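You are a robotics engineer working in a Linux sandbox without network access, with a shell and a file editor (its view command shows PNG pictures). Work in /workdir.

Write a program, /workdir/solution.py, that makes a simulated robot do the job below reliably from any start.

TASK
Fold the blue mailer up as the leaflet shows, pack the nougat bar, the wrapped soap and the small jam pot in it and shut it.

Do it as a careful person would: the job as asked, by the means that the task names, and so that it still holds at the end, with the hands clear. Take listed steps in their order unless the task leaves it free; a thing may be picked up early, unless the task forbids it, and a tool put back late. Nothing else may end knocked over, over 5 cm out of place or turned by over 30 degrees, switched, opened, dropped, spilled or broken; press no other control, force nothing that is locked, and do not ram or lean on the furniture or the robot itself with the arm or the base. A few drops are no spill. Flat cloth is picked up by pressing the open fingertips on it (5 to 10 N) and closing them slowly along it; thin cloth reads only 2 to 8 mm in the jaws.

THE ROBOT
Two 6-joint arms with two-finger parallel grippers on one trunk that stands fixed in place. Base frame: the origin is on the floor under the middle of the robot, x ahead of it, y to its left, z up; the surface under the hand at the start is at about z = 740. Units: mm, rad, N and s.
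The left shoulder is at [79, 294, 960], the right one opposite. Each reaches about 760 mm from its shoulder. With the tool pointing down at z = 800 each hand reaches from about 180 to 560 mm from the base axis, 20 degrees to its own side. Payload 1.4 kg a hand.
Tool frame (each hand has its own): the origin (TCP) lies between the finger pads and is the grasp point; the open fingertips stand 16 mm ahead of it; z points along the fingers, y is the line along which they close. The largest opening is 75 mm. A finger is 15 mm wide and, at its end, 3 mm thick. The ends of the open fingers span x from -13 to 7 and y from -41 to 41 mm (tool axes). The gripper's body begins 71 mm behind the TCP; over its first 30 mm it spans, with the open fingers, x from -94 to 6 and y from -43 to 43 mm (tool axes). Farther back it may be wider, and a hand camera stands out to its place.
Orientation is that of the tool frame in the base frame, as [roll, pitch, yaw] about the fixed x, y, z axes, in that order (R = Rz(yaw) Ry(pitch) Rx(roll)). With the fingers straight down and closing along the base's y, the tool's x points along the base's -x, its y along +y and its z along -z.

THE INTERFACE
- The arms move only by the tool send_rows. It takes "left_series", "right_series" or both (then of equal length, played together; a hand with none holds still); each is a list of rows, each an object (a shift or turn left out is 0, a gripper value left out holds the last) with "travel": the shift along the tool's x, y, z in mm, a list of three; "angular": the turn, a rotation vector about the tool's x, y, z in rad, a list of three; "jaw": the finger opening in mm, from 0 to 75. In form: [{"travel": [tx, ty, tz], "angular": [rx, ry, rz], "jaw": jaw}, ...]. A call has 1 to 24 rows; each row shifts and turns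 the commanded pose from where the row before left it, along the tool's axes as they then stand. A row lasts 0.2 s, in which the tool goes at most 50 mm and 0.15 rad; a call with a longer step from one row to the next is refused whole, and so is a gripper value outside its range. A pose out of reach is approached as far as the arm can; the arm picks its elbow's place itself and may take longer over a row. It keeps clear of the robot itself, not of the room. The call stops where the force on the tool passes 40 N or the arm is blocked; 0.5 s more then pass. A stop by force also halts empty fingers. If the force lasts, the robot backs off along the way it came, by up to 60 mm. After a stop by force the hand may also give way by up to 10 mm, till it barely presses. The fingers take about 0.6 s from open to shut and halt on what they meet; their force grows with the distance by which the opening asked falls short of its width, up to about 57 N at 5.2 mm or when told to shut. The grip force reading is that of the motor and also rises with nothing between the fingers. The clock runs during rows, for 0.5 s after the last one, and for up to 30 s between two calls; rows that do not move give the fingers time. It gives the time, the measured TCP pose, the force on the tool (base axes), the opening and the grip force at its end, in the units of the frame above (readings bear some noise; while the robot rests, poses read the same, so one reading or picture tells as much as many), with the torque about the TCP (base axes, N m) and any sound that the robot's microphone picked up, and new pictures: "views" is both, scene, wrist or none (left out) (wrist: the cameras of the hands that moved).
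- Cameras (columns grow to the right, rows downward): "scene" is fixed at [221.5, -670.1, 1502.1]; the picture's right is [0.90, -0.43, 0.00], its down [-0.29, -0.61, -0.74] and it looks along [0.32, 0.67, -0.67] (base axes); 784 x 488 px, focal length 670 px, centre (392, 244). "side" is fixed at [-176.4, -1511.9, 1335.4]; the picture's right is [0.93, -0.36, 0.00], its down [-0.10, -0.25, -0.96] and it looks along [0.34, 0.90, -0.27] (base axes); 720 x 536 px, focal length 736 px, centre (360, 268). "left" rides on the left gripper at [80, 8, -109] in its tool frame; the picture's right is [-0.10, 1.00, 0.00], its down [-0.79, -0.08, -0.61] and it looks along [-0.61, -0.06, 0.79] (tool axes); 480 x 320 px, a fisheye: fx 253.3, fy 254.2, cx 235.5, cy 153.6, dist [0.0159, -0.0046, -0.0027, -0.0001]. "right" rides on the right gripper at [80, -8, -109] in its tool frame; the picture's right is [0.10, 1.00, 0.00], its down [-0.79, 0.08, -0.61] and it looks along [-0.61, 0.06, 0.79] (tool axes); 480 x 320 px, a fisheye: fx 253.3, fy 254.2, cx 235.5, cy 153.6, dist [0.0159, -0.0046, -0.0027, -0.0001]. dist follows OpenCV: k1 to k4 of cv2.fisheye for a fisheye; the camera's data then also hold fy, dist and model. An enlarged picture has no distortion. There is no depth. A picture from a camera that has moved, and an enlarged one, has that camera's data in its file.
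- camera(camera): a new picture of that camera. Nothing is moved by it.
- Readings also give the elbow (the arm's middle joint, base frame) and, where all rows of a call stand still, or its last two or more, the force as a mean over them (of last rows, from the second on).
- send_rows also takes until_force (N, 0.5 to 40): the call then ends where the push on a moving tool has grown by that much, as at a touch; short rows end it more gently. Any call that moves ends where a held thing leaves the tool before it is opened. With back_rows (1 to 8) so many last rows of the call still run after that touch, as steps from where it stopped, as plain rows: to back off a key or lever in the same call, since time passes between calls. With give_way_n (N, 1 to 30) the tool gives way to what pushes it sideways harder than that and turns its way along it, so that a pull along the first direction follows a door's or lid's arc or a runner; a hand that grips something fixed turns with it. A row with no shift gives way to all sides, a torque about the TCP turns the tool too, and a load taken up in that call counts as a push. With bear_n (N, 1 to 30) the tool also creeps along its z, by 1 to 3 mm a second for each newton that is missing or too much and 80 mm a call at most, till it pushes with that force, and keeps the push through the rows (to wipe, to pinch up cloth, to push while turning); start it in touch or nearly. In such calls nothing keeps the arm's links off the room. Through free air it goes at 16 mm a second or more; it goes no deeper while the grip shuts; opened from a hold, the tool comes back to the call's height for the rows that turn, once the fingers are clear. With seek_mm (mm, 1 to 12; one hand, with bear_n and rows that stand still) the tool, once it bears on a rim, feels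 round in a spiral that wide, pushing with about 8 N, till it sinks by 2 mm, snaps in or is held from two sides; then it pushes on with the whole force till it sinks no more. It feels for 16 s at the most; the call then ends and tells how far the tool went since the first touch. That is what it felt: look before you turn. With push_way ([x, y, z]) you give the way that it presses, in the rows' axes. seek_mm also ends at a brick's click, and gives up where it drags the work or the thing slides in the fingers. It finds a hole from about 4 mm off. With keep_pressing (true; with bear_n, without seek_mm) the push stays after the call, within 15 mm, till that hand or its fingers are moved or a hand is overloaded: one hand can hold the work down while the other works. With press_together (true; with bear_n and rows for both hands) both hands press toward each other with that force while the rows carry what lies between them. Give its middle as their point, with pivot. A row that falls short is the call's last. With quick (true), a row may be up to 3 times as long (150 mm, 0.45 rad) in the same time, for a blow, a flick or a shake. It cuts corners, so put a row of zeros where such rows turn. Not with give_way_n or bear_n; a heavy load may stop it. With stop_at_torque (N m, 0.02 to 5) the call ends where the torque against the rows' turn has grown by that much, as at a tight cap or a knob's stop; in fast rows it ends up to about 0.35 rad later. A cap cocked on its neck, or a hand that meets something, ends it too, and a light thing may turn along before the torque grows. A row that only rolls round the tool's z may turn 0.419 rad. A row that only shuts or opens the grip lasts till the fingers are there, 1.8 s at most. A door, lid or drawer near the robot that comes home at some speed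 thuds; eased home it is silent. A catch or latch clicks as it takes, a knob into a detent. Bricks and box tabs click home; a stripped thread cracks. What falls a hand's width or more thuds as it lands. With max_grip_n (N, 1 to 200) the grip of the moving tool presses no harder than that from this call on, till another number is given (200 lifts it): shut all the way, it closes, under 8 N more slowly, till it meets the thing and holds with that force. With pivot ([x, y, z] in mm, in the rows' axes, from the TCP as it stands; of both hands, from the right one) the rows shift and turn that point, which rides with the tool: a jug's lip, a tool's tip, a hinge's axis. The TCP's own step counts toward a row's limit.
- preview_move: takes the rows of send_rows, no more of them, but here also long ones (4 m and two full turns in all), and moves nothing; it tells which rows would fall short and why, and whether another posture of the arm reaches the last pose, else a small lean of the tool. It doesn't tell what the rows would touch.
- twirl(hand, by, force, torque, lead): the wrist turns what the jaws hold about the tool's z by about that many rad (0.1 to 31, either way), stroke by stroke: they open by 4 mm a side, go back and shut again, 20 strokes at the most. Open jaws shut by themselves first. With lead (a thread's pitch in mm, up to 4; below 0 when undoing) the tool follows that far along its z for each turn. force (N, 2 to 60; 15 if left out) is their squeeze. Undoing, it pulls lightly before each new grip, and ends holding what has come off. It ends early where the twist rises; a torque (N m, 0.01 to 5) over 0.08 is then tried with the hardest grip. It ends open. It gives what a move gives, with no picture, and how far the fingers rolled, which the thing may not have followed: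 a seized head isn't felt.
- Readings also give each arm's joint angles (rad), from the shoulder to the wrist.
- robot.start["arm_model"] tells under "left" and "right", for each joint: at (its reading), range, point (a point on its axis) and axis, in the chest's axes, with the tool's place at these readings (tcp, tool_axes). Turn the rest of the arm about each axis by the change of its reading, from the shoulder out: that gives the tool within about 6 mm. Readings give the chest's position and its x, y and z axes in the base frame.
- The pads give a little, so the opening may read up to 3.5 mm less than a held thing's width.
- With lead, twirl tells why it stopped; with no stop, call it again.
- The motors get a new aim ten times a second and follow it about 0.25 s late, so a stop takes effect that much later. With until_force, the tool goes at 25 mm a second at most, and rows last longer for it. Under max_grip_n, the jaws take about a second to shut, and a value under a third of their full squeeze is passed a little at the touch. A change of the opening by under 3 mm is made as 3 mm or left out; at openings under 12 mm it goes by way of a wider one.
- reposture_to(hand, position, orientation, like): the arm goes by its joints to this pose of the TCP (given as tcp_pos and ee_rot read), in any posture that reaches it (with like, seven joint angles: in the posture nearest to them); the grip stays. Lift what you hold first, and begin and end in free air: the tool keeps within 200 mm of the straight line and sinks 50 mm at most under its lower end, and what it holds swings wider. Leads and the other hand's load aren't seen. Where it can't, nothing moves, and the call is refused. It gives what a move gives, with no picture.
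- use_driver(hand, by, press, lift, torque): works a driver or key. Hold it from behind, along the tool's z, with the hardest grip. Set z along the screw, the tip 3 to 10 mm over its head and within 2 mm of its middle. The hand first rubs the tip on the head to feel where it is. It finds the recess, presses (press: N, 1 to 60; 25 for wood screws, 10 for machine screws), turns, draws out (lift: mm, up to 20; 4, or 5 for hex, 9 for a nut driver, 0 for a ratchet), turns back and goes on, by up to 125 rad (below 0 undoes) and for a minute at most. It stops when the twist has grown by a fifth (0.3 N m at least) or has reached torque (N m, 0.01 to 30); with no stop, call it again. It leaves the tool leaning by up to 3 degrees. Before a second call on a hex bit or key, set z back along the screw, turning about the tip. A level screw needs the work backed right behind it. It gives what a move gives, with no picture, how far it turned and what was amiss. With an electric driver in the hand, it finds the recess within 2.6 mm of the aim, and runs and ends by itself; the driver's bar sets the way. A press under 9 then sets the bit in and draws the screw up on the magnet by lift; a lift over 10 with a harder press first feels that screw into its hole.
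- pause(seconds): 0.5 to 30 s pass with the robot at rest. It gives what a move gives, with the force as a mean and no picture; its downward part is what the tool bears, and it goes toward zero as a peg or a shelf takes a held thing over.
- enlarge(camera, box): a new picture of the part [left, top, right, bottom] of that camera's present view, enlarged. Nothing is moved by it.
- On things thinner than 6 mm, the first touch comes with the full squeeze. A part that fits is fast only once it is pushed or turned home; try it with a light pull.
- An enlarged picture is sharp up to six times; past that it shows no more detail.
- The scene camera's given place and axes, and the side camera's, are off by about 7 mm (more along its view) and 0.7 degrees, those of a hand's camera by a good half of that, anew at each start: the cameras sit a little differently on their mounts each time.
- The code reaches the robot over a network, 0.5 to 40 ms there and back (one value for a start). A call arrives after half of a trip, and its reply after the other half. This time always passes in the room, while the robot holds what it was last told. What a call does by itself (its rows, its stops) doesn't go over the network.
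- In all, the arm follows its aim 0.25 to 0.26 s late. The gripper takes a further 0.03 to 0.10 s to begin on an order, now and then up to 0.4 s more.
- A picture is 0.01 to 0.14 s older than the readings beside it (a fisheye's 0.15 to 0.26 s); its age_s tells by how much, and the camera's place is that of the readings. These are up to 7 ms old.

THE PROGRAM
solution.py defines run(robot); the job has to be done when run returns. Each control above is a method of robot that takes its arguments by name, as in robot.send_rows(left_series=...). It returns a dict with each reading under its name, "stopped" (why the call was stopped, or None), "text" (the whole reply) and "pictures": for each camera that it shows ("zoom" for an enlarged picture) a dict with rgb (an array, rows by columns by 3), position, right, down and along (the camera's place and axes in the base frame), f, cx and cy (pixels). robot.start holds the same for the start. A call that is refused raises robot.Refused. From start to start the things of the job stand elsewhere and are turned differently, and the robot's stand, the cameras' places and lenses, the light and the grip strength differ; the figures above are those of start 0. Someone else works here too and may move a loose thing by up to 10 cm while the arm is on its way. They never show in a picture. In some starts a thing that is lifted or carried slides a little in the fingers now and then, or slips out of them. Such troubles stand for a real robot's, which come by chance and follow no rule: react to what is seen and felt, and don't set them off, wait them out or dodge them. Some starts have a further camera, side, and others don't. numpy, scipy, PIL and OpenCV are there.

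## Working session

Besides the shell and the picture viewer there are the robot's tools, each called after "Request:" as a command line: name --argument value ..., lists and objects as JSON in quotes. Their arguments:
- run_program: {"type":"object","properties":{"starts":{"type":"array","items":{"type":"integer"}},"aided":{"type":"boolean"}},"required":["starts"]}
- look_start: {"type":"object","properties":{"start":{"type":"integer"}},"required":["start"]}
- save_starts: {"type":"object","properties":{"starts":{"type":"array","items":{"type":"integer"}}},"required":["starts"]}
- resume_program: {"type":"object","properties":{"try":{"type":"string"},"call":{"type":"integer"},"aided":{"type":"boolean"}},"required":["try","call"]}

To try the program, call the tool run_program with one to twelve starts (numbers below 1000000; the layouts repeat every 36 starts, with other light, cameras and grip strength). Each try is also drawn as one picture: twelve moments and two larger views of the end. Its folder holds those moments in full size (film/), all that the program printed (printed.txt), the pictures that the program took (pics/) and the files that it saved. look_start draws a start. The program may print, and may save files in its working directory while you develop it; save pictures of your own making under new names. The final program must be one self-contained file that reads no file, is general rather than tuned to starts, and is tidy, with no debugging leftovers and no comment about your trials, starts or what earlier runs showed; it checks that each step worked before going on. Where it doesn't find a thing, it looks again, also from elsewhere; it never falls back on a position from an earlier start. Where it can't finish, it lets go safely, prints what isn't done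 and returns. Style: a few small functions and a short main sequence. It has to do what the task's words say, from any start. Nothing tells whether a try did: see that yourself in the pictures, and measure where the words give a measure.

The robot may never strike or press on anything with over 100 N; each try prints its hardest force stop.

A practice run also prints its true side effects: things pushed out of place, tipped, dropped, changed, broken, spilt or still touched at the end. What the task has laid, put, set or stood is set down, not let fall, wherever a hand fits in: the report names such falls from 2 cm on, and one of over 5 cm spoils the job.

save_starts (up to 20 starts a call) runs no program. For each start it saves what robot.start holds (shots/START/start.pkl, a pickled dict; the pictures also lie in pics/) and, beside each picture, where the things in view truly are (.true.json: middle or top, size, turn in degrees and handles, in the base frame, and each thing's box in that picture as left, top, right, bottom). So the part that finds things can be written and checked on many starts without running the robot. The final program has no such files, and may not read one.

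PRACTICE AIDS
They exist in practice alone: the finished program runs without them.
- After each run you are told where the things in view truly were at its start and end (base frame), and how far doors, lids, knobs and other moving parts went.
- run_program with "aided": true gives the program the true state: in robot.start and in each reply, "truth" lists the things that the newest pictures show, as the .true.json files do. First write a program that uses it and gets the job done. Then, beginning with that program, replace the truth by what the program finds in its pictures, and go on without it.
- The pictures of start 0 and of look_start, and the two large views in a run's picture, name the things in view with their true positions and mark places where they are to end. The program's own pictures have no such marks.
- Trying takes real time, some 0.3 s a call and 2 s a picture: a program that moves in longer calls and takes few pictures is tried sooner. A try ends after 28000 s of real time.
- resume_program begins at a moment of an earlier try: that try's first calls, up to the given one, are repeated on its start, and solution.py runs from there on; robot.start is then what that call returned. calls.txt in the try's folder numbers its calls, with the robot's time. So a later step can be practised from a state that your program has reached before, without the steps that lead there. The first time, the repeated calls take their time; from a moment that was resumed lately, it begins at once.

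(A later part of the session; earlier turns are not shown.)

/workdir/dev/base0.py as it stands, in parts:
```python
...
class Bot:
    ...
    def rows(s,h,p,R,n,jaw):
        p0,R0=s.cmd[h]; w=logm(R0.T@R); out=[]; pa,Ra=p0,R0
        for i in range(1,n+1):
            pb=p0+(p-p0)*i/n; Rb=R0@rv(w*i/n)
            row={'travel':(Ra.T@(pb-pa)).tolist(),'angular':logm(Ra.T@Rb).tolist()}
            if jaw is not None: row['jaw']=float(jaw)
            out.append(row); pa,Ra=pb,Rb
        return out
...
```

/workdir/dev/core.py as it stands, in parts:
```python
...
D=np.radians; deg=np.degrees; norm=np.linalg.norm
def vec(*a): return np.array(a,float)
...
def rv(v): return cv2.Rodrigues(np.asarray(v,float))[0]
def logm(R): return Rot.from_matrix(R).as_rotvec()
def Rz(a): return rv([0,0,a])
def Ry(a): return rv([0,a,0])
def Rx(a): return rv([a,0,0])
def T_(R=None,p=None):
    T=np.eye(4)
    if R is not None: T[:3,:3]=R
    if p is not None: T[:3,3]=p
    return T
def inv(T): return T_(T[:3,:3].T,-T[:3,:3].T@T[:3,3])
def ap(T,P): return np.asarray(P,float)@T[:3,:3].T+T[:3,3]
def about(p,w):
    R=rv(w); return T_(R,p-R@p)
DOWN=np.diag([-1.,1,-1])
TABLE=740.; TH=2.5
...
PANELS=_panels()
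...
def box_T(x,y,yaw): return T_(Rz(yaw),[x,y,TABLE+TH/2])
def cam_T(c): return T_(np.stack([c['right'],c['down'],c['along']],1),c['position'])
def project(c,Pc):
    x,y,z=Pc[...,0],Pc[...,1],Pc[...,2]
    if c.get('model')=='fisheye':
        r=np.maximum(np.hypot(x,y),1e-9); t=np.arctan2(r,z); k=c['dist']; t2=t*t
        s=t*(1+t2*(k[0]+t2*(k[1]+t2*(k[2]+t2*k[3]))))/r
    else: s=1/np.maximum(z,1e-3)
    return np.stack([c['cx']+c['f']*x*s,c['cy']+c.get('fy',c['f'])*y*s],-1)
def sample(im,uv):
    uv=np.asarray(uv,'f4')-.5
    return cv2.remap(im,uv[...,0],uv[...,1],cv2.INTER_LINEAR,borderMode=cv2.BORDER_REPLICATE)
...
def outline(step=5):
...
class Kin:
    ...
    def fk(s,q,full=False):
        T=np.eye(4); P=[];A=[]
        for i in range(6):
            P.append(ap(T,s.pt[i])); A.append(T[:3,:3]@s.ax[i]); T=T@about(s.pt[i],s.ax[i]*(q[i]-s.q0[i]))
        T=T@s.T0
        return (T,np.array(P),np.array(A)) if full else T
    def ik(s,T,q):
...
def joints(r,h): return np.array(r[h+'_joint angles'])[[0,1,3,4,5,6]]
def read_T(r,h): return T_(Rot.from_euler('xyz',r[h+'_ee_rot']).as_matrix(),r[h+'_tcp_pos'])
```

```bash
cd /workdir; cat > dev/calib1.py <<'E'
exec(open('dev/core.py').read())
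from scipy.optimize import least_squares
names,OP,ON=outline()
def blueness(rgb):
    f=cv2.GaussianBlur(rgb.astype('f4'),(0,0),.6); return (f[...,2]-f[...,0])/(f.sum(2)+30)
def fitcam(c,Tbox,T):
    bl=blueness(c['rgb']); H,W=bl.shape
    P=ap(Tbox,np.c_[OP,np.full(len(OP),TH/2)]); P2=ap(Tbox,np.c_[OP+ON,np.full(len(OP),TH/2)]); Pt=ap(Tbox,np.c_[OP+ON[:,::-1]*[1,-1],np.full(len(OP),TH/2)])
    f=cv2.GaussianBlur(c['rgb'].astype('f4'),(0,0),.6)
    for rng in (30,24,16,10,6,4,3,3):
        Ti=inv(T); uv=project(c,ap(Ti,P)); t=project(c,ap(Ti,Pt))-uv; n=t[:,::-1]*[1,-1]; n/=norm(n,axis=1)[:,None]
        n*=np.sign(((project(c,ap(Ti,P2))-uv)*n).sum(1))[:,None]
        s=np.arange(-rng-3,rng+3.01,.5); U=uv[:,None]+n[:,None]*s[None,:,None]
        b=sample(bl,U); ok=(U[...,0]>2)&(U[...,0]<W-2)&(U[...,1]>2)&(U[...,1]<H-2)
        sc=np.minimum(b[:,:-12]-.08,-b[:,12:]-.05); g=b[:,4:-8]-b[:,8:-4]
        g=np.where((sc>0)&ok[:,:-12]&ok[:,12:],g,0); k=g.argmax(1); good=g.max(1)>.05
        # subpixel: linear colour mix
        F=sample(f,U); d=F[...,2]-F[...,0]; i=np.arange(len(k))
        seg=np.stack([d[i,k+j] for j in range(13)],1); fr=(seg-seg[:,-1:])/(seg[:,:1]-seg[:,-1:]+1e-6)
        off=s[k]+.5*(np.clip(fr,0,1).sum(1)-.5)
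        tgt=uv+n*off[:,None]
        def res(x): return ((project(c,ap(inv(T@T_(rv(x[:3]/200),x[3:])),P[good]))-tgt[good])*n[good]).sum(1)
        r=least_squares(res,np.zeros(6),loss='cauchy',f_scale=max(.4,rng/6)); T=T@T_(rv(r.x[:3]/200),r.x[3:])
    e=res(r.x*0)
    return T,good.sum(),np.median(abs(e)),project(c,ap(inv(T),P))
if __name__=='__main__':
  for s in (1,14,25):
    start,data=pickle.load(open(f'runs/006_start{s}/data.pkl','rb'))
    Tt={t['name']:t for t in start['truth']}; d=np.array(Tt['blue mailer left wall top']['centre'])-Tt['blue mailer right wall top']['centre']
    Tbox=box_T(*Tt['blue mailer']['centre'][:2],np.arctan2(d[1],d[0])-np.pi/2); out=[]; ims=[]
    for h,r in data:
        c=r['pictures'][h]; T0=cam_T(c); T,n,e,uv=fitcam(c,Tbox,T0)
        tool=read_T(r,h); true=T@inv(T0)@tool; K=Kin(start,h); q=joints(r,h)
        out.append((h,q,tool,T0,T,n,e))
        if s==1: print(h[0],n,round(e,2),'tcp err',true[:3,3]-tool[:3,3],'rot',deg(logm(T[:3,:3]@T0[:3,:3].T)),'fk',K.fk(q)[:3,3]-tool[:3,3])
        im=c['rgb'][...,::-1].copy()
        for p in uv: cv2.circle(im,tuple((p-.5).round().astype(int)),0,(0,255,255),-1)
        ims.append(im)
    pickle.dump((start,Tbox,out),open(f'tmp/cal{s}.pkl','wb'))
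    if s==1: cv2.imwrite('tmp/a.png',np.vstack([np.hstack(ims[i:i+9:3]) for i in (0,9,18)]))
E
python3 dev/calib1.py
```

```text
r 171 0.18 tcp err [ 2.1 -1.3 10.2] rot [ 1.2 -1.4 -0. ] fk [ 0.2  0.1 -0.1]
r 150 0.19 tcp err [-5.4  0.4  8.1] rot [ 1.  -1.9  0. ] fk [-0.1 -0.  -0.2]
r 167 0.22 tcp err [-0.2 -5.   8.2] rot [ 1.1 -2.1 -0.2] fk [ 0.   0.1 -0.1]
r 183 0.16 tcp err [-9.4 -6.   9.4] rot [ 0.5 -1.9  0.3] fk [ 0.2 -0.2  0.3]
r 172 0.15 tcp err [-6.5 -5.2 10. ] rot [ 1.  -1.5  0. ] fk [ 0.1 -0.   0.1]
r 136 0.13 tcp err [-2.4 -7.1 14.1] rot [ 0.9 -1.3  0.5] fk [0.4 0.7 0.5]
r 140 0.18 tcp err [-9.7 -6.6  9.2] rot [ 0.3 -1.9  0.3] fk [ 0.2 -0.1  0.2]
r 179 0.22 tcp err [-9.3 -4.9  7.9] rot [ 0.7 -1.3  0.1] fk [-0.3 -0.3  0.1]
r 205 0.14 tcp err [ -4.2 -10.8   8.7] rot [ 0.7 -2.   0.1] fk [-0.3 -0.1 -0.2]
r 163 0.15 tcp err [-7.3 -1.6 10. ] rot [ 0.1 -1.6 -0.2] fk [0.4 0.  0.5]
r 191 0.16 tcp err [-3.6 -3.7 12.8] rot [ 1.2 -1.4  0.2] fk [0.4 0.3 0.3]
r 150 0.11 tcp err [-0.2 -5.2 13. ] rot [ 1.1 -1.7  0.5] fk [-0.3  0.4 -0.2]
r 184 0.21 tcp err [-7.3  6.8  8.5] rot [ 0.6 -1.7  0.2] fk [0.2 0.4 0.1]
r 195 0.17 tcp err [-11.9   2.   11.4] rot [ 0.6 -1.5  0.2] fk [-0.2 -0.3 -0.3]
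r 154 0.14 tcp err [-1.9 -2.7 11.5] rot [ 1.4 -1.4  0.2] fk [0.1 0.2 0.1]
r 208 0.22 tcp err [-6.8 -2.8  9.8] rot [ 1.  -1.7  0.2] fk [ 0.3  0.2 -0.2]
r 200 0.17 tcp err [-12.3  -1.8  12.8] rot [ 0.2 -1.9  0.4] fk [0.2 0.3 0.5]
r 201 0.2 tcp err [-8.4  1.   9.1] rot [ 0.8 -1.7 -0.2] fk [0.1 0.2 0.1]
l 205 0.15 tcp err [7.7 9.2 1.4] rot [ 2.9 -0.3 -1.7] fk [-0.3  0.4 -0. ]
l 178 0.13 tcp err [ 8.3 10.4  2.4] rot [ 1.9  0.3 -1.8] fk [ 0.  -0.1 -0.3]
l 195 0.17 tcp err [ 1.5 13.5 -8.4] rot [ 2.6 -0.9 -1.6] fk [ 0.3 -0.   0.5]
l 157 0.18 tcp err [ 8.6  8.3 -1. ] rot [ 2.9 -0.8 -1.8] fk [ 0.4  0.6 -0.3]
l 161 0.15 tcp err [7.4 9.5 2.2] rot [ 2.9 -0.2 -1.8] fk [-0.  -0.2  0.3]
l 223 0.18 tcp err [8.1 6.5 0.2] rot [ 2.4 -0.4 -1.7] fk [0.4 0.2 0.1]
l 204 0.13 tcp err [-1.  12.6 -4.1] rot [ 2.7 -0.2 -1.7] fk [ 0.3  0.4 -0.4]
l 169 0.14 tcp err [7.9 6.4 2. ] rot [ 3.2 -0.1 -1.8] fk [-0.  -0.3  0.5]
l 163 0.16 tcp err [9.  7.8 1.9] rot [ 3.5 -1.  -1.4] fk [0.1 0.2 0.1]
l 230 0.14 tcp err [ 0.3 11.9  0.6] rot [ 1.7 -0.1 -2. ] fk [ 0.  -0.2  0.5]
l 203 0.17 tcp err [ 7.3 10.3  0.9] rot [ 3.1 -0.2 -1.5] fk [ 0.2 -0.4  0.4]
l 191 0.16 tcp err [-4.2  9.  -2.5] rot [ 2.4  0.  -2. ] fk [0.3 0.3 0.2]
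l 211 0.14 tcp err [ 7.4 12.  -1.5] rot [ 2.3 -0.5 -1.9] fk [-0.   0.4  0.4]
l 167 0.1 tcp err [ 8.6 10.3 -1. ] rot [ 3.1 -0.6 -1.8] fk [-0.2 -0.1  0.4]
l 171 0.17 tcp err [12.   9.4 -0.4] rot [ 3.1  0.1 -1.9] fk [ 0.2 -0.   0.5]
l 172 0.17 tcp err [11.4  9.2  0.9] rot [ 2.5 -0.  -1.7] fk [-0.2 -0.6  0.2]
l 192 0.19 tcp err [11.6  3.7  1.3] rot [ 2.5 -0.1 -1.8] fk [-0.1  0.3 -0.1]
l 191 0.18 tcp err [-4.3  9.7 -7.9] rot [ 2.7 -0.4 -1.6] fk [0.1 0.2 0.1]
```

View /workdir/tmp/a.png

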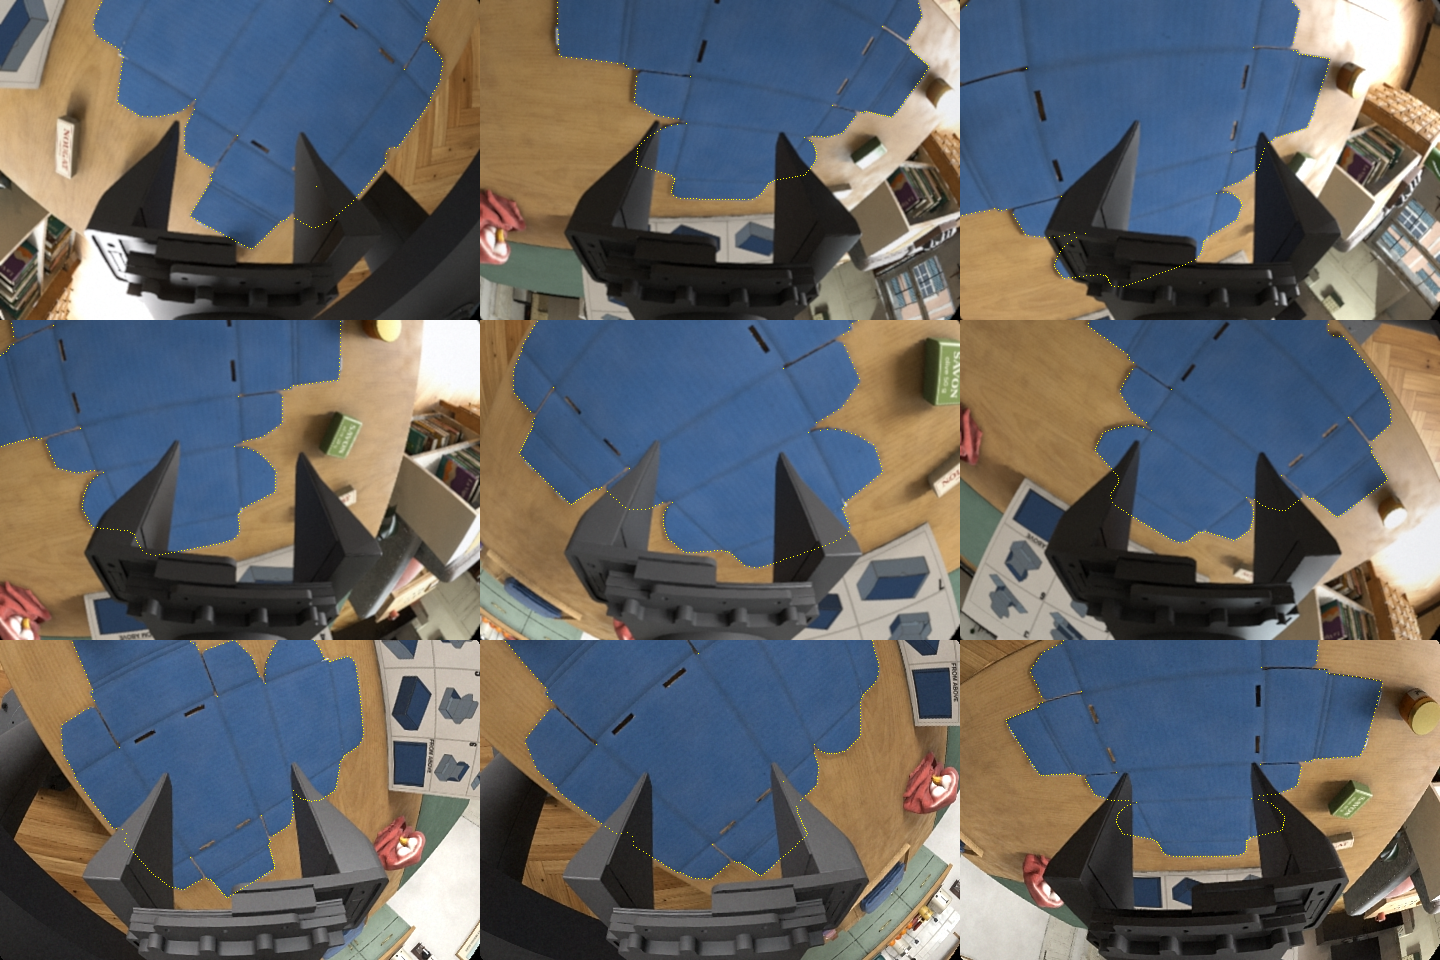

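```bash
cd /workdir; cat > dev/calib2.py <<'E'
exec(open('dev/core.py').read())
from scipy.optimize import least_squares
def grav(K,q):
    T,P,A=K.fk(q,True)
    pts=[(2,(P[1]+P[2])/2,1.3),(3,(P[2]+P[3])/2,1.0),(4,P[4],.45),(5,P[5],.35),(6,ap(T,[-44,0,-100]),.7)]
    tau=np.zeros(6)
    for k,p,m in pts:
        for i in range(k): tau[i]+=np.cross(p-P[i],[0,0,-9.81*m])@A[i]/1000
    return tau
if __name__=='__main__':
 for s in (1,14,25):
  start,Tbox,out=pickle.load(open(f'tmp/cal{s}.pkl','rb'))
  for h in('right','left'):
    K=Kin(start,h); O=[o for o in out if o[0]==h and o[6]<.3]
    for mode in (0,1,2):
        def res(x,pr=True):
            r=[]
            for _,q,tool,T0,T,n,e in O:
                tau=grav(K,q)
                dq=x[:6]/200+(x[12:18]*tau/200 if mode else 0)+(x[18:24]*np.tanh(tau/.05)/200 if mode>1 else 0)
                M=K.fk(q+dq)@inv(K.fk(q))@T0@T_(rv(x[6:9]/200),x[9:12])
                tc=ap(inv(T0),tool[:3,3])
                r+=[*(ap(M,tc)-ap(T,tc)),*(100*logm(M[:3,:3]@T[:3,:3].T))]
            return np.r_[r,x*.02] if pr else np.array(r).reshape(-1,6)
        r=least_squares(res,np.zeros(24)); e=res(r.x,False); x=r.x
        np.set_printoptions(precision=2)
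        print(s,h[0],len(O),mode,'rms',e[:,:3].std(0),deg(e[:,3:].std(0)/100),'off',deg(x[:6]/200),*(['cam',deg(x[6:9]/200),x[9:12]] if mode==1 else []),*(['k',deg(x[13:18]/200)] if mode else []),*(['bl',deg(x[21:24]/200)] if mode>1 else []))
E
python3 dev/calib2.py
```

```text
1 r 18 0 rms [1.01 1.49 1.53] [0.38 0.23 0.24] off [ 0.1  -0.12  1.22 -2.16 -0.42 -9.28]
1 r 18 1 rms [0.6  1.25 0.9 ] [0.44 0.38 0.2 ] off [ 0.18 -2.68  2.43 -2.08 -0.25 -4.89] cam [-0.14 -3.22  3.73] [  9.92   0.8  -13.38] k [ 0.18 -0.15  0.27  0.79 -0.06]
1 r 18 2 rms [0.64 1.21 0.86] [0.44 0.38 0.2 ] off [ 0.18 -1.28  1.27 -2.1  -0.23 -4.96] k [ 0.18 -0.17  0.02 -0.87 -0.05] bl [ 0.12  0.26 -0.96]
1 l 18 0 rms [1.21 0.9  0.96] [0.21 0.22 0.24] off [-0.55  1.07 -0.4   0.74  0.89 -7.1 ]
1 l 18 1 rms [1.06 0.81 0.98] [0.24 0.18 0.23] off [-0.5   0.92 -0.2   0.7   0.95 -4.82] cam [ 0.18  1.52 -1.54] [-1.65 -1.83 -4.27] k [-0.01 -0.06  0.8   0.51  0.01]
1 l 18 2 rms [1.04 0.74 0.99] [0.23 0.18 0.23] off [-0.51  0.55 -0.13  0.46  0.94 -4.72] k [-0.01 -0.06  0.56 -0.05  0.01] bl [0.39 0.09 0.2 ]
14 r 18 0 rms [1.14 1.65 1.77] [0.31 0.2  0.19] off [ 0.09 -0.3   1.98 -2.68 -0.37 -1.68]
14 r 18 1 rms [0.84 1.4  1.12] [0.46 0.32 0.16] off [ 0.21 -3.32  3.47 -2.47 -0.18  1.07] cam [-0.24 -2.17  2.74] [7.62 0.8  3.09] k [ 0.23 -0.23  0.42  3.04  0.  ]
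14 r 18 2 rms [0.92 1.27 1.  ] [0.47 0.31 0.16] off [ 0.23 -1.44  1.98 -2.73 -0.25  1.54] k [ 0.2  -0.32 -0.64  1.05  0.  ] bl [0.57 0.2  0.33]
14 l 18 0 rms [1.13 1.54 0.68] [0.27 0.24 0.17] off [-1.49  0.94 -0.44  1.5  -1.09 -0.58]
14 l 18 1 rms [0.82 1.38 0.75] [0.37 0.19 0.16] off [-1.44  1.26 -0.66  1.5  -1.17 -0.65] cam [-0.34 -0.28  1.24] [-5.09 -4.66 -1.79] k [-0.03  0.    0.77 -0.25  0.06]
14 l 18 2 rms [0.79 1.36 0.78] [0.37 0.18 0.16] off [-1.44  0.65 -0.32  1.5  -1.17 -0.67] k [-0.03  0.    0.52 -0.81  0.05] bl [0.13 0.1  0.9 ]
25 r 18 0 rms [2.11 3.03 2.67] [0.38 0.45 0.23] off [-1.28  2.21 -2.97  3.62  1.5   4.7 ]
25 r 18 1 rms [1.01 2.19 1.24] [0.66 0.48 0.19] off [-1.29  5.31 -4.51  3.38  1.35  2.27] cam [ 0.38  4.1  -6.  ] [-12.42  -4.15  10.86] k [-0.28  0.12  1.62 -1.72 -0.01]
25 r 18 2 rms [0.98 2.21 1.18] [0.67 0.49 0.2 ] off [-1.29  2.64 -2.28  3.47  1.35  1.98] k [-0.28  0.14  1.71 -0.62  0.01] bl [-0.12 -0.18 -0.02]
25 l 18 0 rms [0.91 0.81 0.89] [0.2  0.21 0.14] off [ 0.88 -0.42  1.48 -2.29  1.68  4.14]
25 l 18 1 rms [0.87 0.64 0.59] [0.27 0.14 0.15] off [ 0.9  -1.91  1.59 -2.27  1.73  5.41] cam [ 0.13 -2.09  3.35] [ 9.82 -1.01 -5.89] k [0.1  0.02 0.38 1.66 0.02]
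25 l 18 2 rms [0.83 0.65 0.61] [0.26 0.14 0.15] off [ 0.9  -0.93  0.8  -2.34  1.72  5.18] k [0.09 0.02 0.25 1.78 0.01] bl [ 0.13 -0.04  0.39]
```

```bash
cd /workdir; cat > dev/calib3.py <<'E'
exec(open('dev/calib2.py').read().split("if __name__")[0])
np.set_printoptions(precision=2)
def fkg(K,q,g):
    T=np.eye(4)
    for i in range(6):
        T=T@about(K.pt[i],g[i,:3]/200)@T_(None,g[i,3:])@about(K.pt[i],K.ax[i]*(q[i]-K.q0[i]))
    return T@K.T0
for s in (1,25):
  start,Tbox,out=pickle.load(open(f'tmp/cal{s}.pkl','rb'))
  for h in('right','left'):
    K=Kin(start,h); O=[o for o in out if o[0]==h and o[6]<.3]
    for mode in ('base','scale','geo','geo+k'):
        def res(x,pr=True):
            r=[]
            for _,q,tool,T0,T,n,e in O:
                dq=x[:6]/200+(x[12:18]*(q-K.q0)/200 if mode=='scale' else 0)+(x[12:18]*grav(K,q)/200 if 'k' in mode else 0)
                g=np.zeros((6,6))
                if mode=='base': g[0]=x[18:24]
                if 'geo' in mode: g=x[18:].reshape(6,6)
                M=fkg(K,q+dq,g)@inv(K.fk(q))@T0@T_(rv(x[6:9]/200),x[9:12])
                tc=ap(inv(T0),tool[:3,3])
                r+=[*(ap(M,tc)-ap(T,tc)),*(200*logm(M[:3,:3]@T[:3,:3].T))]
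            return np.r_[r,x*np.r_[[.05]*6,[.4]*3,[.2]*3,[.05]*6,[.2]*36]] if pr else np.array(r).reshape(-1,6)
        r=least_squares(res,np.zeros(54)); e=res(r.x,False); x=r.x
        print(s,h[0],mode,'rms',e[:,:3].std(0),deg(e[:,3:].std(0)/200),'off',deg(x[:6]/200),'cam',deg(x[6:9]/200),x[9:12],x[18:24] if mode=='base' else deg(x[12:18]/200))
E
python3 dev/calib3.py
```

```text
1 r base rms [0.67 0.79 0.48] [0.22 0.13 0.15] off [ 0.02  1.07  0.3  -2.39 -0.67 -0.1 ] cam [-0.09 -0.24 -0.1 ] [ -1.17  -0.49 -13.71] [-0.49 -3.47  0.   -5.9  -2.76  2.51]
1 r scale rms [0.91 0.99 1.15] [0.29 0.24 0.26] off [ 0.21 -1.45  2.23 -2.95 -0.05 -0.07] cam [-0.05 -0.15 -0.02] [ -0.89   0.28 -14.2 ] [ 0.68  0.44 -0.73 -1.16  0.19 -0.07]
1 r geo rms [0.57 0.67 0.37] [0.19 0.14 0.13] off [ 0.16  0.92 -0.   -2.04 -0.37  0.18] cam [-0.14 -0.19 -0.05] [-1.09 -4.21 -8.93] [ 0. -0.  0. -0.  0.  0.]
1 r geo+k rms [0.51 0.66 0.3 ] [0.12 0.1  0.14] off [ 0.23  0.47  0.11 -2.14 -0.36 -0.02] cam [-0.05 -0.18 -0.05] [-1.13 -4.62 -8.08] [ 0.    0.07  0.05  0.73  1.45 -0.01]
1 l base rms [0.79 0.57 0.38] [0.16 0.16 0.09] off [-0.32  0.7   0.64  0.68  0.04 -2.38] cam [-0.06  0.23  0.01] [ 3.28 -0.58 -7.16] [ 1.39 -3.93  0.07  4.91 -2.05 -2.14]
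1 l scale rms [1.11 0.65 0.87] [0.24 0.2  0.25] off [-0.16  0.98 -0.69  0.96  1.1  -2.7 ] cam [0.08 0.27 0.05] [ 2.99 -1.57 -4.98] [-0.62  0.19  0.2  -0.33 -0.48  0.06]
1 l geo rms [0.66 0.57 0.32] [0.15 0.16 0.09] off [-0.29  0.75  0.49  0.77  0.21 -1.86] cam [-0.07  0.18 -0.01] [ 3.08 -2.63 -4.52] [-0. -0.  0.  0.  0.  0.]
1 l geo+k rms [0.59 0.54 0.25] [0.1  0.11 0.09] off [-0.32 -0.4   0.66  0.6   0.36 -2.05] cam [0.03 0.2  0.  ] [ 3.13 -3.02 -3.72] [0.   0.09 0.08 0.53 1.31 0.  ]
25 r base rms [0.53 0.8  0.33] [0.15 0.12 0.11] off [ 0.23  0.27  0.12  3.47  1.16 -3.34] cam [-0.06 -0.01 -0.13] [ 0.42 -1.46  8.17] [-1.61 -0.88  0.05 18.13  2.12 -3.88]
25 r scale rms [1.24 1.46 1.21] [0.4  0.38 0.32] off [-1.46  3.79 -4.36  4.23  1.24 -4.6 ] cam [ 0.14 -0.31 -0.39] [ 2.03 -2.4   9.18] [-2.01 -1.04  0.87  0.23 -0.15  0.28]
25 r geo rms [0.55 0.68 0.36] [0.13 0.13 0.1 ] off [ 0.37  0.22  0.38  2.73  0.97 -3.1 ] cam [-0.09 -0.01 -0.13] [ 0.62 -0.1   6.12] [-0. -0. -0.  0. -0. -0.]
25 r geo+k rms [0.56 0.62 0.36] [0.11 0.11 0.1 ] off [ 0.38 -0.31  0.07  2.66  0.95 -3.28] cam [-0.06 -0.02 -0.14] [ 0.67 -0.13  6.29] [ 0.    0.03  0.1   0.56 -0.13  0.  ]
25 l base rms [0.82 0.63 0.5 ] [0.12 0.18 0.1 ] off [ 0.22 -0.02  0.82 -2.14  1.21  0.92] cam [-0.08  0.32  0.18] [ 0.92 -0.44 -7.58] [ 0.93 -1.45 -0.05 -4.94 -0.95 -0.04]
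25 l scale rms [0.99 0.6  0.7 ] [0.17 0.17 0.14] off [ 0.7  -1.02  1.71 -2.56  1.78  1.48] cam [0.03 0.28 0.16] [ 0.99 -1.14 -6.13] [ 0.41  0.2  -0.43 -0.74 -0.23 -0.02]
25 l geo rms [0.75 0.5  0.42] [0.13 0.17 0.09] off [ 0.47 -0.26  0.44 -1.35  1.1   0.75] cam [-0.06  0.34  0.2 ] [ 0.93 -2.03 -5.53] [-0.  0.  0. -0.  0.  0.]
25 l geo+k rms [0.74 0.46 0.37] [0.11 0.12 0.1 ] off [ 0.37 -1.15  0.67 -1.42  1.17  0.82] cam [-0.02  0.36  0.22] [ 0.93 -2.33 -4.96] [0.   0.08 0.07 0.38 1.01 0.01]
```

```bash
cd /workdir; cat > tmp/fing.py <<'E'
exec(open('dev/core.py').read())
P=pickle.load(open('runs/004_start0/pics.pkl','rb'))
S=3; outs=[]
def rect(c,T,plane,val):
    a,z=np.meshgrid(np.arange(-130,110,1/S),np.arange(-170,40,1/S))
    Q=np.stack([a,0*a+val,z],-1) if plane=='y' else np.stack([0*a+val,a+10,z],-1)
    im=sample(c['rgb'],project(c,ap(inv(cam_T(c))@T,Q)))[...,::-1]
    im=(255*(im/255.)**.55).astype('u1').copy()
    for g in range(-120,110,20):
        x=(g+130-(10 if plane=='x' else 0))*S; cv2.line(im,(x,0),(x,im.shape[0]),(0,255,255) if g==0 else (90,140,90),1); cv2.putText(im,str(g),(x,12),0,.4,(0,0,255))
    for g in range(-160,40,20):
        y=(g+170)*S; cv2.line(im,(0,y),(im.shape[1],y),(0,255,255) if g==0 else (90,140,90),1); cv2.putText(im,str(g),(0,y),0,.4,(0,0,255))
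    return im
for key,pl,val in((('side',0,0),'y',0),(('side',75,-45),'y',-40),(('side',0,90),'x',7),(('wz',75),'x',7)):
    c,p,R=P[key]; outs.append(rect(c,T_(R,p),pl,val))
cv2.imwrite('tmp/a.png',np.vstack([np.hstack(outs[:2]),np.hstack(outs[2:])]))
E
python3 tmp/fing.py
```

```text
(no output)
```

View /workdir/tmp/a.png

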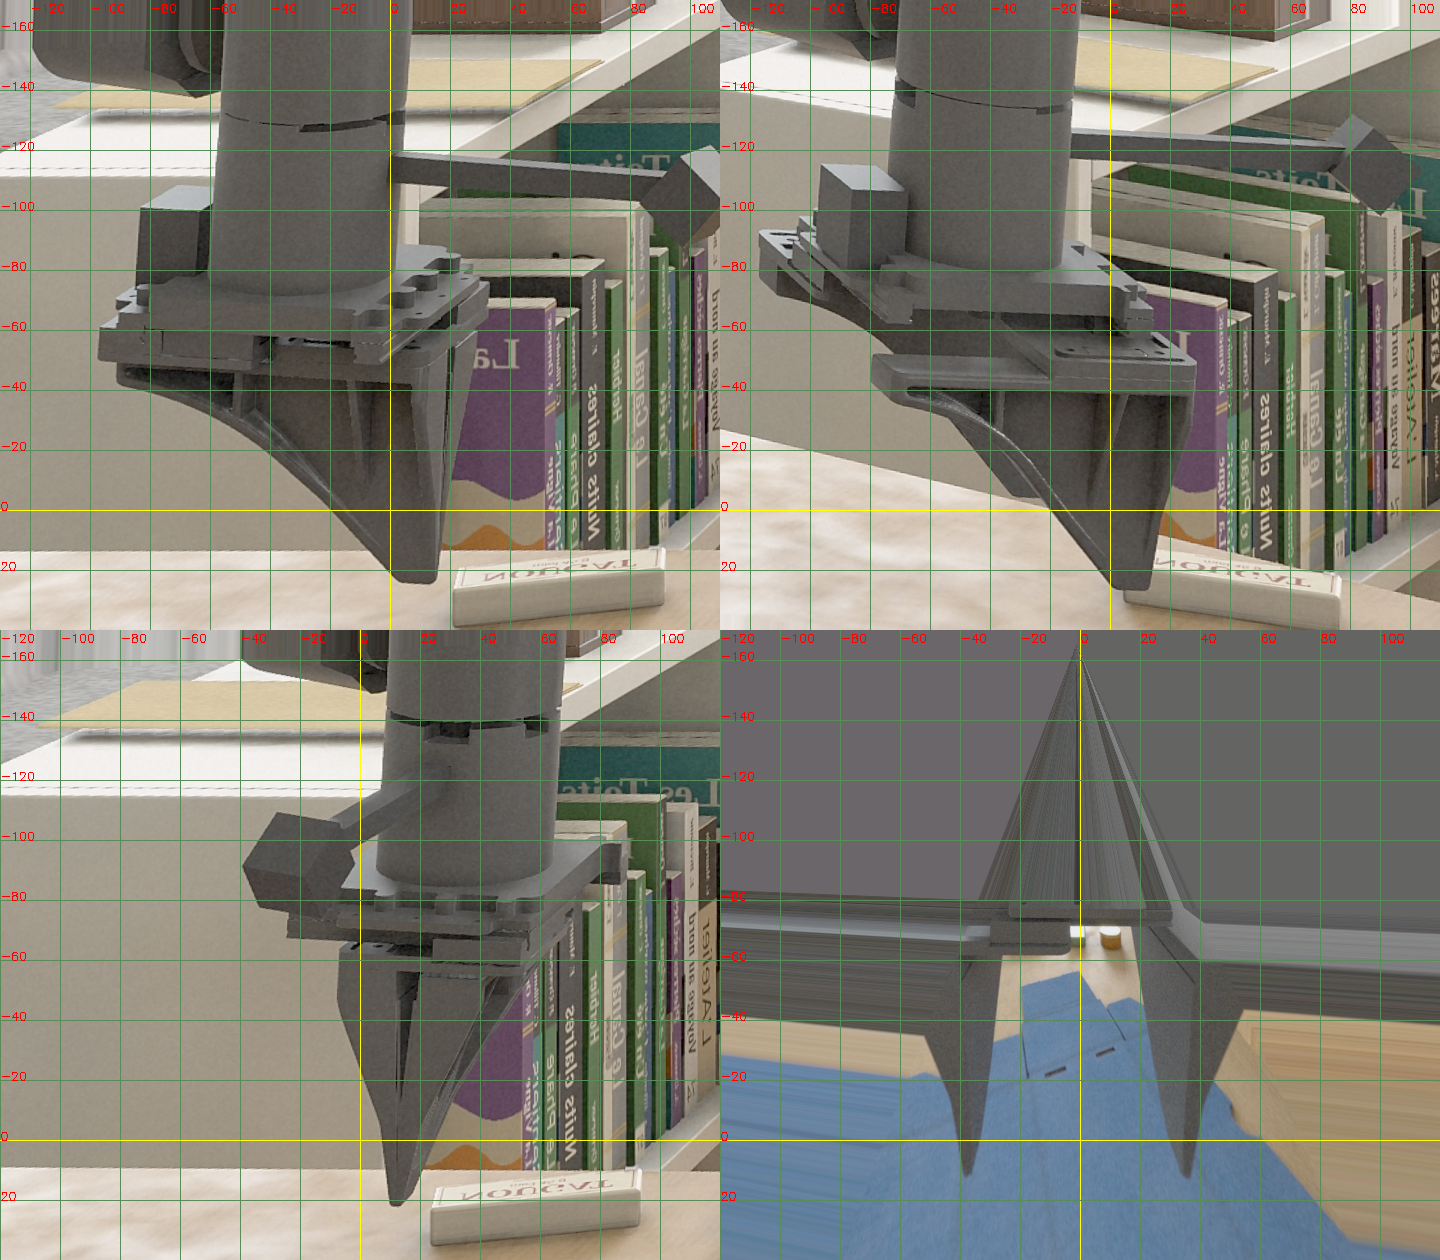

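```bash
cd /workdir
cat > dev/calib4.py <<'E'
exec(open('dev/calib2.py').read().split("if __name__")[0])
np.set_printoptions(precision=2)
S=[]
for s in (1,14,25):
  start,Tbox,out=pickle.load(open(f'tmp/cal{s}.pkl','rb'))
  for h in('right','left'):
    K=Kin(start,h); S.append((s,h,K,[(o,grav(K,o[1]),inv(K.fk(o[1]))@o[3]) for o in out if o[0]==h and o[6]<.3]))
def res(X,pr=True):
    r=[]; k=X[-8:]
    for j,(s,h,K,O) in enumerate(S):
        x=X[j*15:j*15+15]
        for (_,q,tool,T0,T,n,e),tau,C in O:
            dq=x[:6]/200+np.r_[0,k[:4],0]*tau/200+np.r_[0,0,0,k[4:7]]*np.tanh(tau/.03)/200
            M=T_(None,x[12:15])@K.fk(q+dq)@C@T_(rv(x[6:9]/200),x[9:12])
            tc=ap(inv(T0),tool[:3,3])
            r+=[*(ap(M,tc)-ap(T,tc)),*(200*logm(M[:3,:3]@T[:3,:3].T))]
    return np.r_[r,X*np.r_[([.05]*6+[.4]*3+[.05]*6)*6,[.05]*8]] if pr else np.array(r).reshape(-1,6)
r=least_squares(res,np.zeros(98),max_nfev=6); e=res(r.x,False); X=r.x
print(e.std(0),deg(X[-8:]/200))
for j,(s,h,K,O) in enumerate(S):
    x=X[j*15:j*15+15]; print(s,h,deg(x[:6]/200),deg(x[6:9]/200),O[0][2][:3,:3]@x[9:12],x[12:])
E
python3 dev/calib4.py
```

```text
[1.52 1.36 1.66 1.08 1.18 0.86] [ 0.03  0.01  0.43 -0.06  0.14  0.03  0.01  0.  ]
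1 right [ 0.17 -1.07 -0.13 -0.71 -0.01 -0.08] [-0.17 -0.22 -0.05] [ 6.1  -1.37 -3.53] [-4.92 -2.41  1.79]
1 left [-0.26  0.07  0.14  0.59  0.94 -1.55] [ 0.21 -0.21  0.79] [ 2.39  4.48 -0.5 ] [2.53 0.13 1.11]
14 right [-0.4  -0.3   0.02 -1.27 -0.27  2.24] [-0.6 -0.9  1.2] [-0.08  3.89  1.26] [-4.96 -0.73 -2.29]
14 left [-0.7   0.22  0.45  0.67 -0.68 -0.26] [-0.02 -0.54  0.64] [ 3.52 -3.13  0.18] [3.09 1.14 0.26]
25 right [-0.37  1.48 -0.23  1.26  1.33 -2.19] [ 0.5   0.86 -1.49] [-3.58 -2.11  3.65] [ 9.98  1.34 -0.54]
25 left [ 0.44 -0.77 -0.03 -0.92  1.3   0.61] [-0.03  0.78  0.03] [ 3.33 -0.55 -0.95] [-3.76  0.74 -0.62]
```

```bash
cd /workdir; python3 - <<'E'
s=open('dev/calib4.py').read()
s=s.replace("r=least_squares(res,np.zeros(98),max_nfev=6); e=res(r.x,False); X=r.x","""X=np.zeros(98)
for it in range(3):
    r0=res(X); J=np.stack([(res(X+1e-2*d)-r0)/1e-2 for d in np.eye(98)],1); X=X-np.linalg.lstsq(J,r0,rcond=None)[0]
e=res(X,False)""")
open('dev/calib4.py','w').write(s)
E
python3 dev/calib4.py
```

```text
[0.65 0.71 0.73 0.64 0.42 0.64] [ 0.06 -0.08  0.46  0.23  0.12  0.02 -0.44  0.  ]
1 right [-0.1  -0.63  0.52 -2.05 -0.11 -0.26] [ 0.05 -0.16 -0.12] [ 8.36 -1.78 -9.54] [-6.86 -1.64  1.1 ]
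1 left [-0.24 -0.74  1.04  0.82  1.12 -2.38] [0.01 0.16 0.13] [ 4.19  3.69 -3.25] [ 4.29 -2.92 -3.42]
14 right [-0.2  -0.17  0.21 -1.97 -0.1   4.11] [-0.25 -0.04  0.04] [-1.34  1.08  2.08] [-8.18 -4.84 -0.3 ]
14 left [-0.24 -0.75  1.13  1.39 -0.87 -0.69] [-0.18  0.15  0.13] [ 4.98 -6.31 -0.16] [ 9.    1.64 -3.32]
25 right [ 0.15 -0.67  0.48  3.74  1.61 -3.51] [-0.05 -0.02 -0.13] [-3.95  1.14  7.91] [18.41  3.74 -6.31]
25 left [ 0.25 -1.07  1.13 -1.98  1.62  0.9 ] [-0.03  0.35  0.27] [ 4.7   1.35 -4.34] [-5.22 -1.59 -1.44]
```

```bash
cd /workdir; cat > dev/vis.py <<'E'
OUT_N,OUT_P,OUT_D=outline()
def smooth(c,s=.6): return cv2.GaussianBlur(c['rgb'].astype('f4'),(0,0),s)
def blueness(f): return (f[...,2]-f[...,0])/(f.sum(-1)+30)
def gn(res,x,n=3):
    for _ in range(n):
        r=res(x); J=np.stack([(res(x+1e-2*d)-r)/1e-2 for d in np.eye(len(x))],1)
        x=x-np.linalg.lstsq(J,r,rcond=None)[0]
    return x,J.T@J
def top_view(c,T,x0,y0,w,h,px,z=TABLE+TH):
    x,y=np.meshgrid(x0+px*np.arange(w),y0+px*np.arange(h))
    Pc=ap(inv(T),np.stack([x,y,0*x+z],-1)); uv=project(c,Pc); H,W=c['rgb'].shape[:2]
    ok=(Pc[...,2]>.3*norm(Pc,axis=-1))&(uv[...,0]>1)&(uv[...,0]<W-1)&(uv[...,1]>1)&(uv[...,1]<H-1)
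    return sample(smooth(c),uv),ok
def find_blank(views,yaws,near=None):
    px=5.; x0,y0=(-150,-850) if near is None else (near[0]-400,near[1]-400); w,h=(240,300) if near is None else (161,161)
    ev=np.zeros((h,w),'f4')
    for c,T in views:
        f,ok=top_view(c,T,x0,y0,w,h,px); b=blueness(f); ev+=ok*((b>.1)*1.-(b<-.08))
    best=(-1e9,)
    for a in yaws:
        t=np.zeros((133,133),'u1')
        for _,_,_,poly in PANELS.values(): cv2.fillPoly(t,[np.round((np.array(poly)@Rz(a)[:2,:2].T/px+66)*16).astype('i4')],1,shift=4)
        t=2.*t-cv2.dilate(t,np.ones((9,9),'u1'))
        m=cv2.matchTemplate(ev,t.astype('f4'),cv2.TM_CCORR); j,i=np.unravel_index(m.argmax(),m.shape)
        best=max(best,(m[j,i]/(t>0).sum(),x0+px*(i+66),y0+px*(j+66),a))
    return best
def edge_search(c,f,uv,n,rng):
    H,W=f.shape[:2]; s=np.arange(-rng-3,rng+3.01,.5); U=uv[:,None]+n[:,None]*s[None,:,None]
    F=sample(f,U); b=blueness(F); ok=(U[...,0]>2)&(U[...,0]<W-2)&(U[...,1]>2)&(U[...,1]<H-2)
    g=np.where((b[:,:-12]>.08)&(b[:,12:]<-.05)&ok[:,:-12]&ok[:,12:],b[:,4:-8]-b[:,8:-4],0); k=g.argmax(1)
    d=F[...,2]-F[...,0]; seg=np.take_along_axis(d,k[:,None]+np.arange(13),1)
    fr=np.clip((seg-seg[:,-1:])/(seg[:,:1]-seg[:,-1:]+1e-6),0,1)
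    return uv+n*(s[k]+.5*(fr.sum(1)-.5))[:,None],g.max(1)>.05
def nudge(T,x): return T@T_(rv(x[:3]/200),x[3:6])
def fit_flat(c,T,ranges=(16,10,6,4,3,3)):
    f=smooth(c); z=np.full((len(OUT_P),1),TH/2); P=np.c_[OUT_P,z]
    for rng in ranges:
        pr=lambda Q,T=T:project(c,ap(inv(T),Q))
        uv=pr(P); n=(pr(np.c_[OUT_P+OUT_D[:,::-1]*[1,-1],z])-uv)[:,::-1]*[1,-1]; n/=norm(n,axis=1)[:,None]+1e-9
        n*=np.sign(((pr(np.c_[OUT_P+OUT_D,z])-uv)*n).sum(1))[:,None]
        tgt,g=edge_search(c,f,uv,n,rng)
        if g.sum()<40: return None
        err=lambda x:((pr(P[g],nudge(T,x))-tgt[g])*n[g]).sum(1)
        x=np.zeros(6)
        for _ in range(4):
            w=1/np.sqrt(1+(err(x)/max(.4,rng/6))**2); x,Hs=gn(lambda x:np.r_[w*err(x),x*.01],x,1)
        e=abs(err(x)); T=nudge(T,x)
    return (T,Hs) if np.median(e)<.5 else None
E
cat > dev/bot.py <<'E'
LOG=open('log.txt','w')
def log(*a): print(*a,file=LOG,flush=True)
SAG=D(np.array([0,.06,0,.46,.3,0])); 
CAL_SD=np.r_[200*D(np.array([.5,.7,.7,3,2,4])),[200*D(.3)]*3,[6]*3,[200*D(.4)]*3,[10]*3]
TIP=vec(5,1.5,16)
class Hand:
    def __init__(s,start,h):
        s.h=h; s.side=1 if h=='left' else -1; s.K=Kin(start,h); s.cmd=read_T(start,h); s.q=joints(start,h); s.jaw=75
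        s.mount=inv(s.cmd)@cam_T(start['pictures'][h]); s.x=np.zeros(18); s.shift=np.zeros(3)
    def sag(s,q):
        T,P,A=s.K.fk(q,True); g=ap(T,[-44,0,-100])*.7+P[5]*.35+P[4]*.45
        return SAG*np.array([np.cross(g-1.5*P[i],[0,0,-9.81e-3])@A[i] for i in range(6)])
    def cam(s,q,x=None,read=None,sag=None):
        x=s.x if x is None else x
        T=s.K.fk(q+x[:6]/200+(s.sag(q) if sag is None else sag))
        T=T@s.mount if read is None else T@inv(s.K.fk(q))@read
        return about(s.K.pt[0],x[12:15]/200)@T_(None,x[15:])@nudge(T,x[6:12])
    def tool_of(s,C): return C@inv(s.mount)@T_(None,s.shift)
    def true(s,r): return s.tool_of(s.cam(joints(r,s.h),read=read_T(r,s.h)@s.mount))
    def solve(s,T,q):
        C=T
        for _ in range(3):
            q,e=s.K.ik(C,q); C=T@inv(s.tool_of(s.cam(q)))@s.K.fk(q)
        return C,q,e
def tips(c):
    f=smooth(c,.8); b=f[...,2]-f[...,0]; out=[]
    bg=np.median(b[:len(b)//4]); lab=cv2.connectedComponents((b<bg/2).astype('u1'))[1]
    return b,bg,lab
class Bot:
    def __init__(s,robot):
        s.r=robot; s.last=robot.start; s.H={h:Hand(robot.start,h) for h in('left','right')}; s.obs=[]; s.box=None; s.n=0
    def pose(s,h): return s.H[h].true(s.last)
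    def aim(s,h):
        H=s.H[h]; q,_=H.K.ik(H.cmd,H.q); return H.tool_of(H.cam(q))
    def run(s,paths,jaw={},step=40,turn=.13,**kw):
        """paths: hand -> list of true poses (same length); played together"""
        cur={h:s.aim(h) for h in paths}; seq={h:[] for h in paths}
        for k in range(len(next(iter(paths.values())))):
            n=1
            for h in paths:
                E=inv(cur[h])@paths[h][k]; n=max(n,int(np.ceil(max(norm(E[:3,3])/step,norm(logm(E[:3,:3]))/turn))))
            for h in paths:
                A,B=cur[h],paths[h][k]; w=logm(A[:3,:3].T@B[:3,:3])
                seq[h]+=[T_(A[:3,:3]@rv(w*i/n),A[:3,3]+(B-A)[:3,3]*i/n) for i in range(1,n+1)]; cur[h]=B
        N=len(seq[h])
        for i in range(0,N,24):
            args={}
            for h in paths:
                H=s.H[h]; rows=[]
                for T in seq[h][i:i+24]:
                    C,H.q,e=H.solve(T,H.q); E=inv(H.cmd)@C; H.cmd=C
                    if e>2: log('  unreachable',h,T[:3,3],round(e,1),H.q)
                    rows.append({'travel':E[:3,3].tolist(),'angular':logm(E[:3,:3]).tolist(),**({'jaw':float(jaw[h])} if h in jaw else {})})
                args[h+'_series']=rows
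            s.last=s.r.send_rows(**args,**(kw if i+24>=N else {k:v for k,v in kw.items() if k!='views'})); s.n+=1
            if s.last['stopped']: break
        for h in paths:
            if h in jaw: s.H[h].jaw=jaw[h]
            M=s.pose(h); B=inv(s.B()) if s.box is not None else np.eye(4)
            log(s.n,h[0],s.last['clock'],'to',ap(B,cur[h][:3,3]),'err',B[:3,:3]@(M-cur[h])[:3,3],'F',B[:3,:3]@s.last[h+'_contact_force'],'w',s.last[h+'_grip_width'],s.last['stopped'] or '',s.last.get('sound',''))
        return s.last
    def go(s,h,*Ts,jaw=None,**kw): return s.run({h:list(Ts) or [s.aim(h)]},{} if jaw is None else {h:jaw},**kw)
    def B(s): return box_T(*s.box)
    def cam(s,h,r): return s.H[h].cam(joints(r,h),read=cam_T(r['pictures'][h]))
    def observe_flat(s,h,r):
        c=r['pictures'][h]; T=s.cam(h,r); box=s.box
        if sum(o[0]==h for o in s.obs)<2: box=find_blank([(c,T)],s.box[2]+D(np.arange(-10,10.1,2)),s.box)[1:]
        fit=fit_flat(c,inv(box_T(*box))@T)
        if fit is None: log('no fit',h); return False
        q=joints(r,h); cov=np.linalg.inv(fit[1])*.4+np.diag([.6]*3+[.7]*3)**2
        s.obs.append((h,q,cam_T(c),s.H[h].sag(q),fit[0],np.linalg.cholesky(np.linalg.inv(cov)).T))
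        def res(X,raw=False):
            out=[]; Bi=inv(box_T(X[0],X[1],X[2]/200))
            for h,q,rd,sg,M,W in s.obs:
                E=inv(M)@Bi@s.H[h].cam(q,X[3:21] if h=='left' else X[21:],rd,sg); e=np.r_[200*logm(E[:3,:3]),E[:3,3]]; out+=list(e if raw else W@e)
            return np.array(out) if raw else np.r_[out,X[3:]/np.tile(CAL_SD,2)]
        X=np.r_[s.box[:2],s.box[2]*200,s.H['left'].x,s.H['right'].x]; e0=res(X,True)[-6:]
        X,_=gn(res,X,2); s.box=vec(X[0],X[1],X[2]/200); s.H['left'].x=X[3:21]; s.H['right'].x=X[21:]
        log('  cal',h,'pre',e0,'post',res(X,True)[-6:],'box',s.box[:2],round(deg(s.box[2]),2)); return True
def tool_R(az,lean=0,side=0,roll=0): return Rz(az)@Ry(-D(lean))@Rx(D(side))@Rz(D(roll))@DOWN
def calibrate(b):
    st=b.r.start; sc,*box=find_blank([(c,cam_T(c)) for c in st['pictures'].values()],D(np.arange(-70,71,3))); b.box=np.array(box); log('blank',sc,box)
    for h in('left','right'): b.observe_flat(h,st)
    for h,o in(('right','left'),('left','right')):
        H=b.H[h]; b.go(o,T_(DOWN,[270,-H.side*330,960])); c=ap(b.B(),[30,0,0]); d=c[:2]-H.K.pt[0][:2]; az=np.arctan2(d[1],d[0])
        for lean,side,roll,z in((10,0,0,170),(10,20,70,120),(35,0,60,130),(40,-15,-10,90),(30,10,-70,130),(0,-20,-70,110),(0,0,0,70)):
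            for extra in range(0,60,5):
                R=tool_R(az,lean+extra,side,roll); T=T_(R,c+[0,0,z]-R@[0,0,1]*[1,1,0]*z)
                if H.K.ik(T,H.q)[1]<1: break
            b.go(h,T); r=b.go(h,views='wrist'); b.observe_flat(h,r)
        z=b.r.enlarge(camera=h,box=[150,90,330,170])['pictures']['zoom']; b.n+=1
        H.zoom=(z,inv(read_T(r,h))@cam_T(z))
        b.go(h,T_(DOWN,[290,H.side*250,950]))
def save(b,name):
    r=b.r; b.r=None; l=b.last; b.last=None
    pickle.dump({'H':{h:H.__dict__|{'K':None} for h,H in b.H.items()},'box':b.box,'n':b.n,'start':{k:v for k,v in b.start.items() if k!='pictures'}},open(name,'wb')); b.r=r; b.last=l
E
cat dev/core.py dev/vis.py dev/bot.py - > solution.py <<'E'
def run(robot):
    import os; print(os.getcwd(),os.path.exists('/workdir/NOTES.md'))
    b=Bot(robot); b.start=robot.start; calibrate(b); save(b,'cal.pkl')
    print([ (k,str(v)[:60]) for k,v in b.last.items() if k=='truth'])
E
```

```text
(no output)
```

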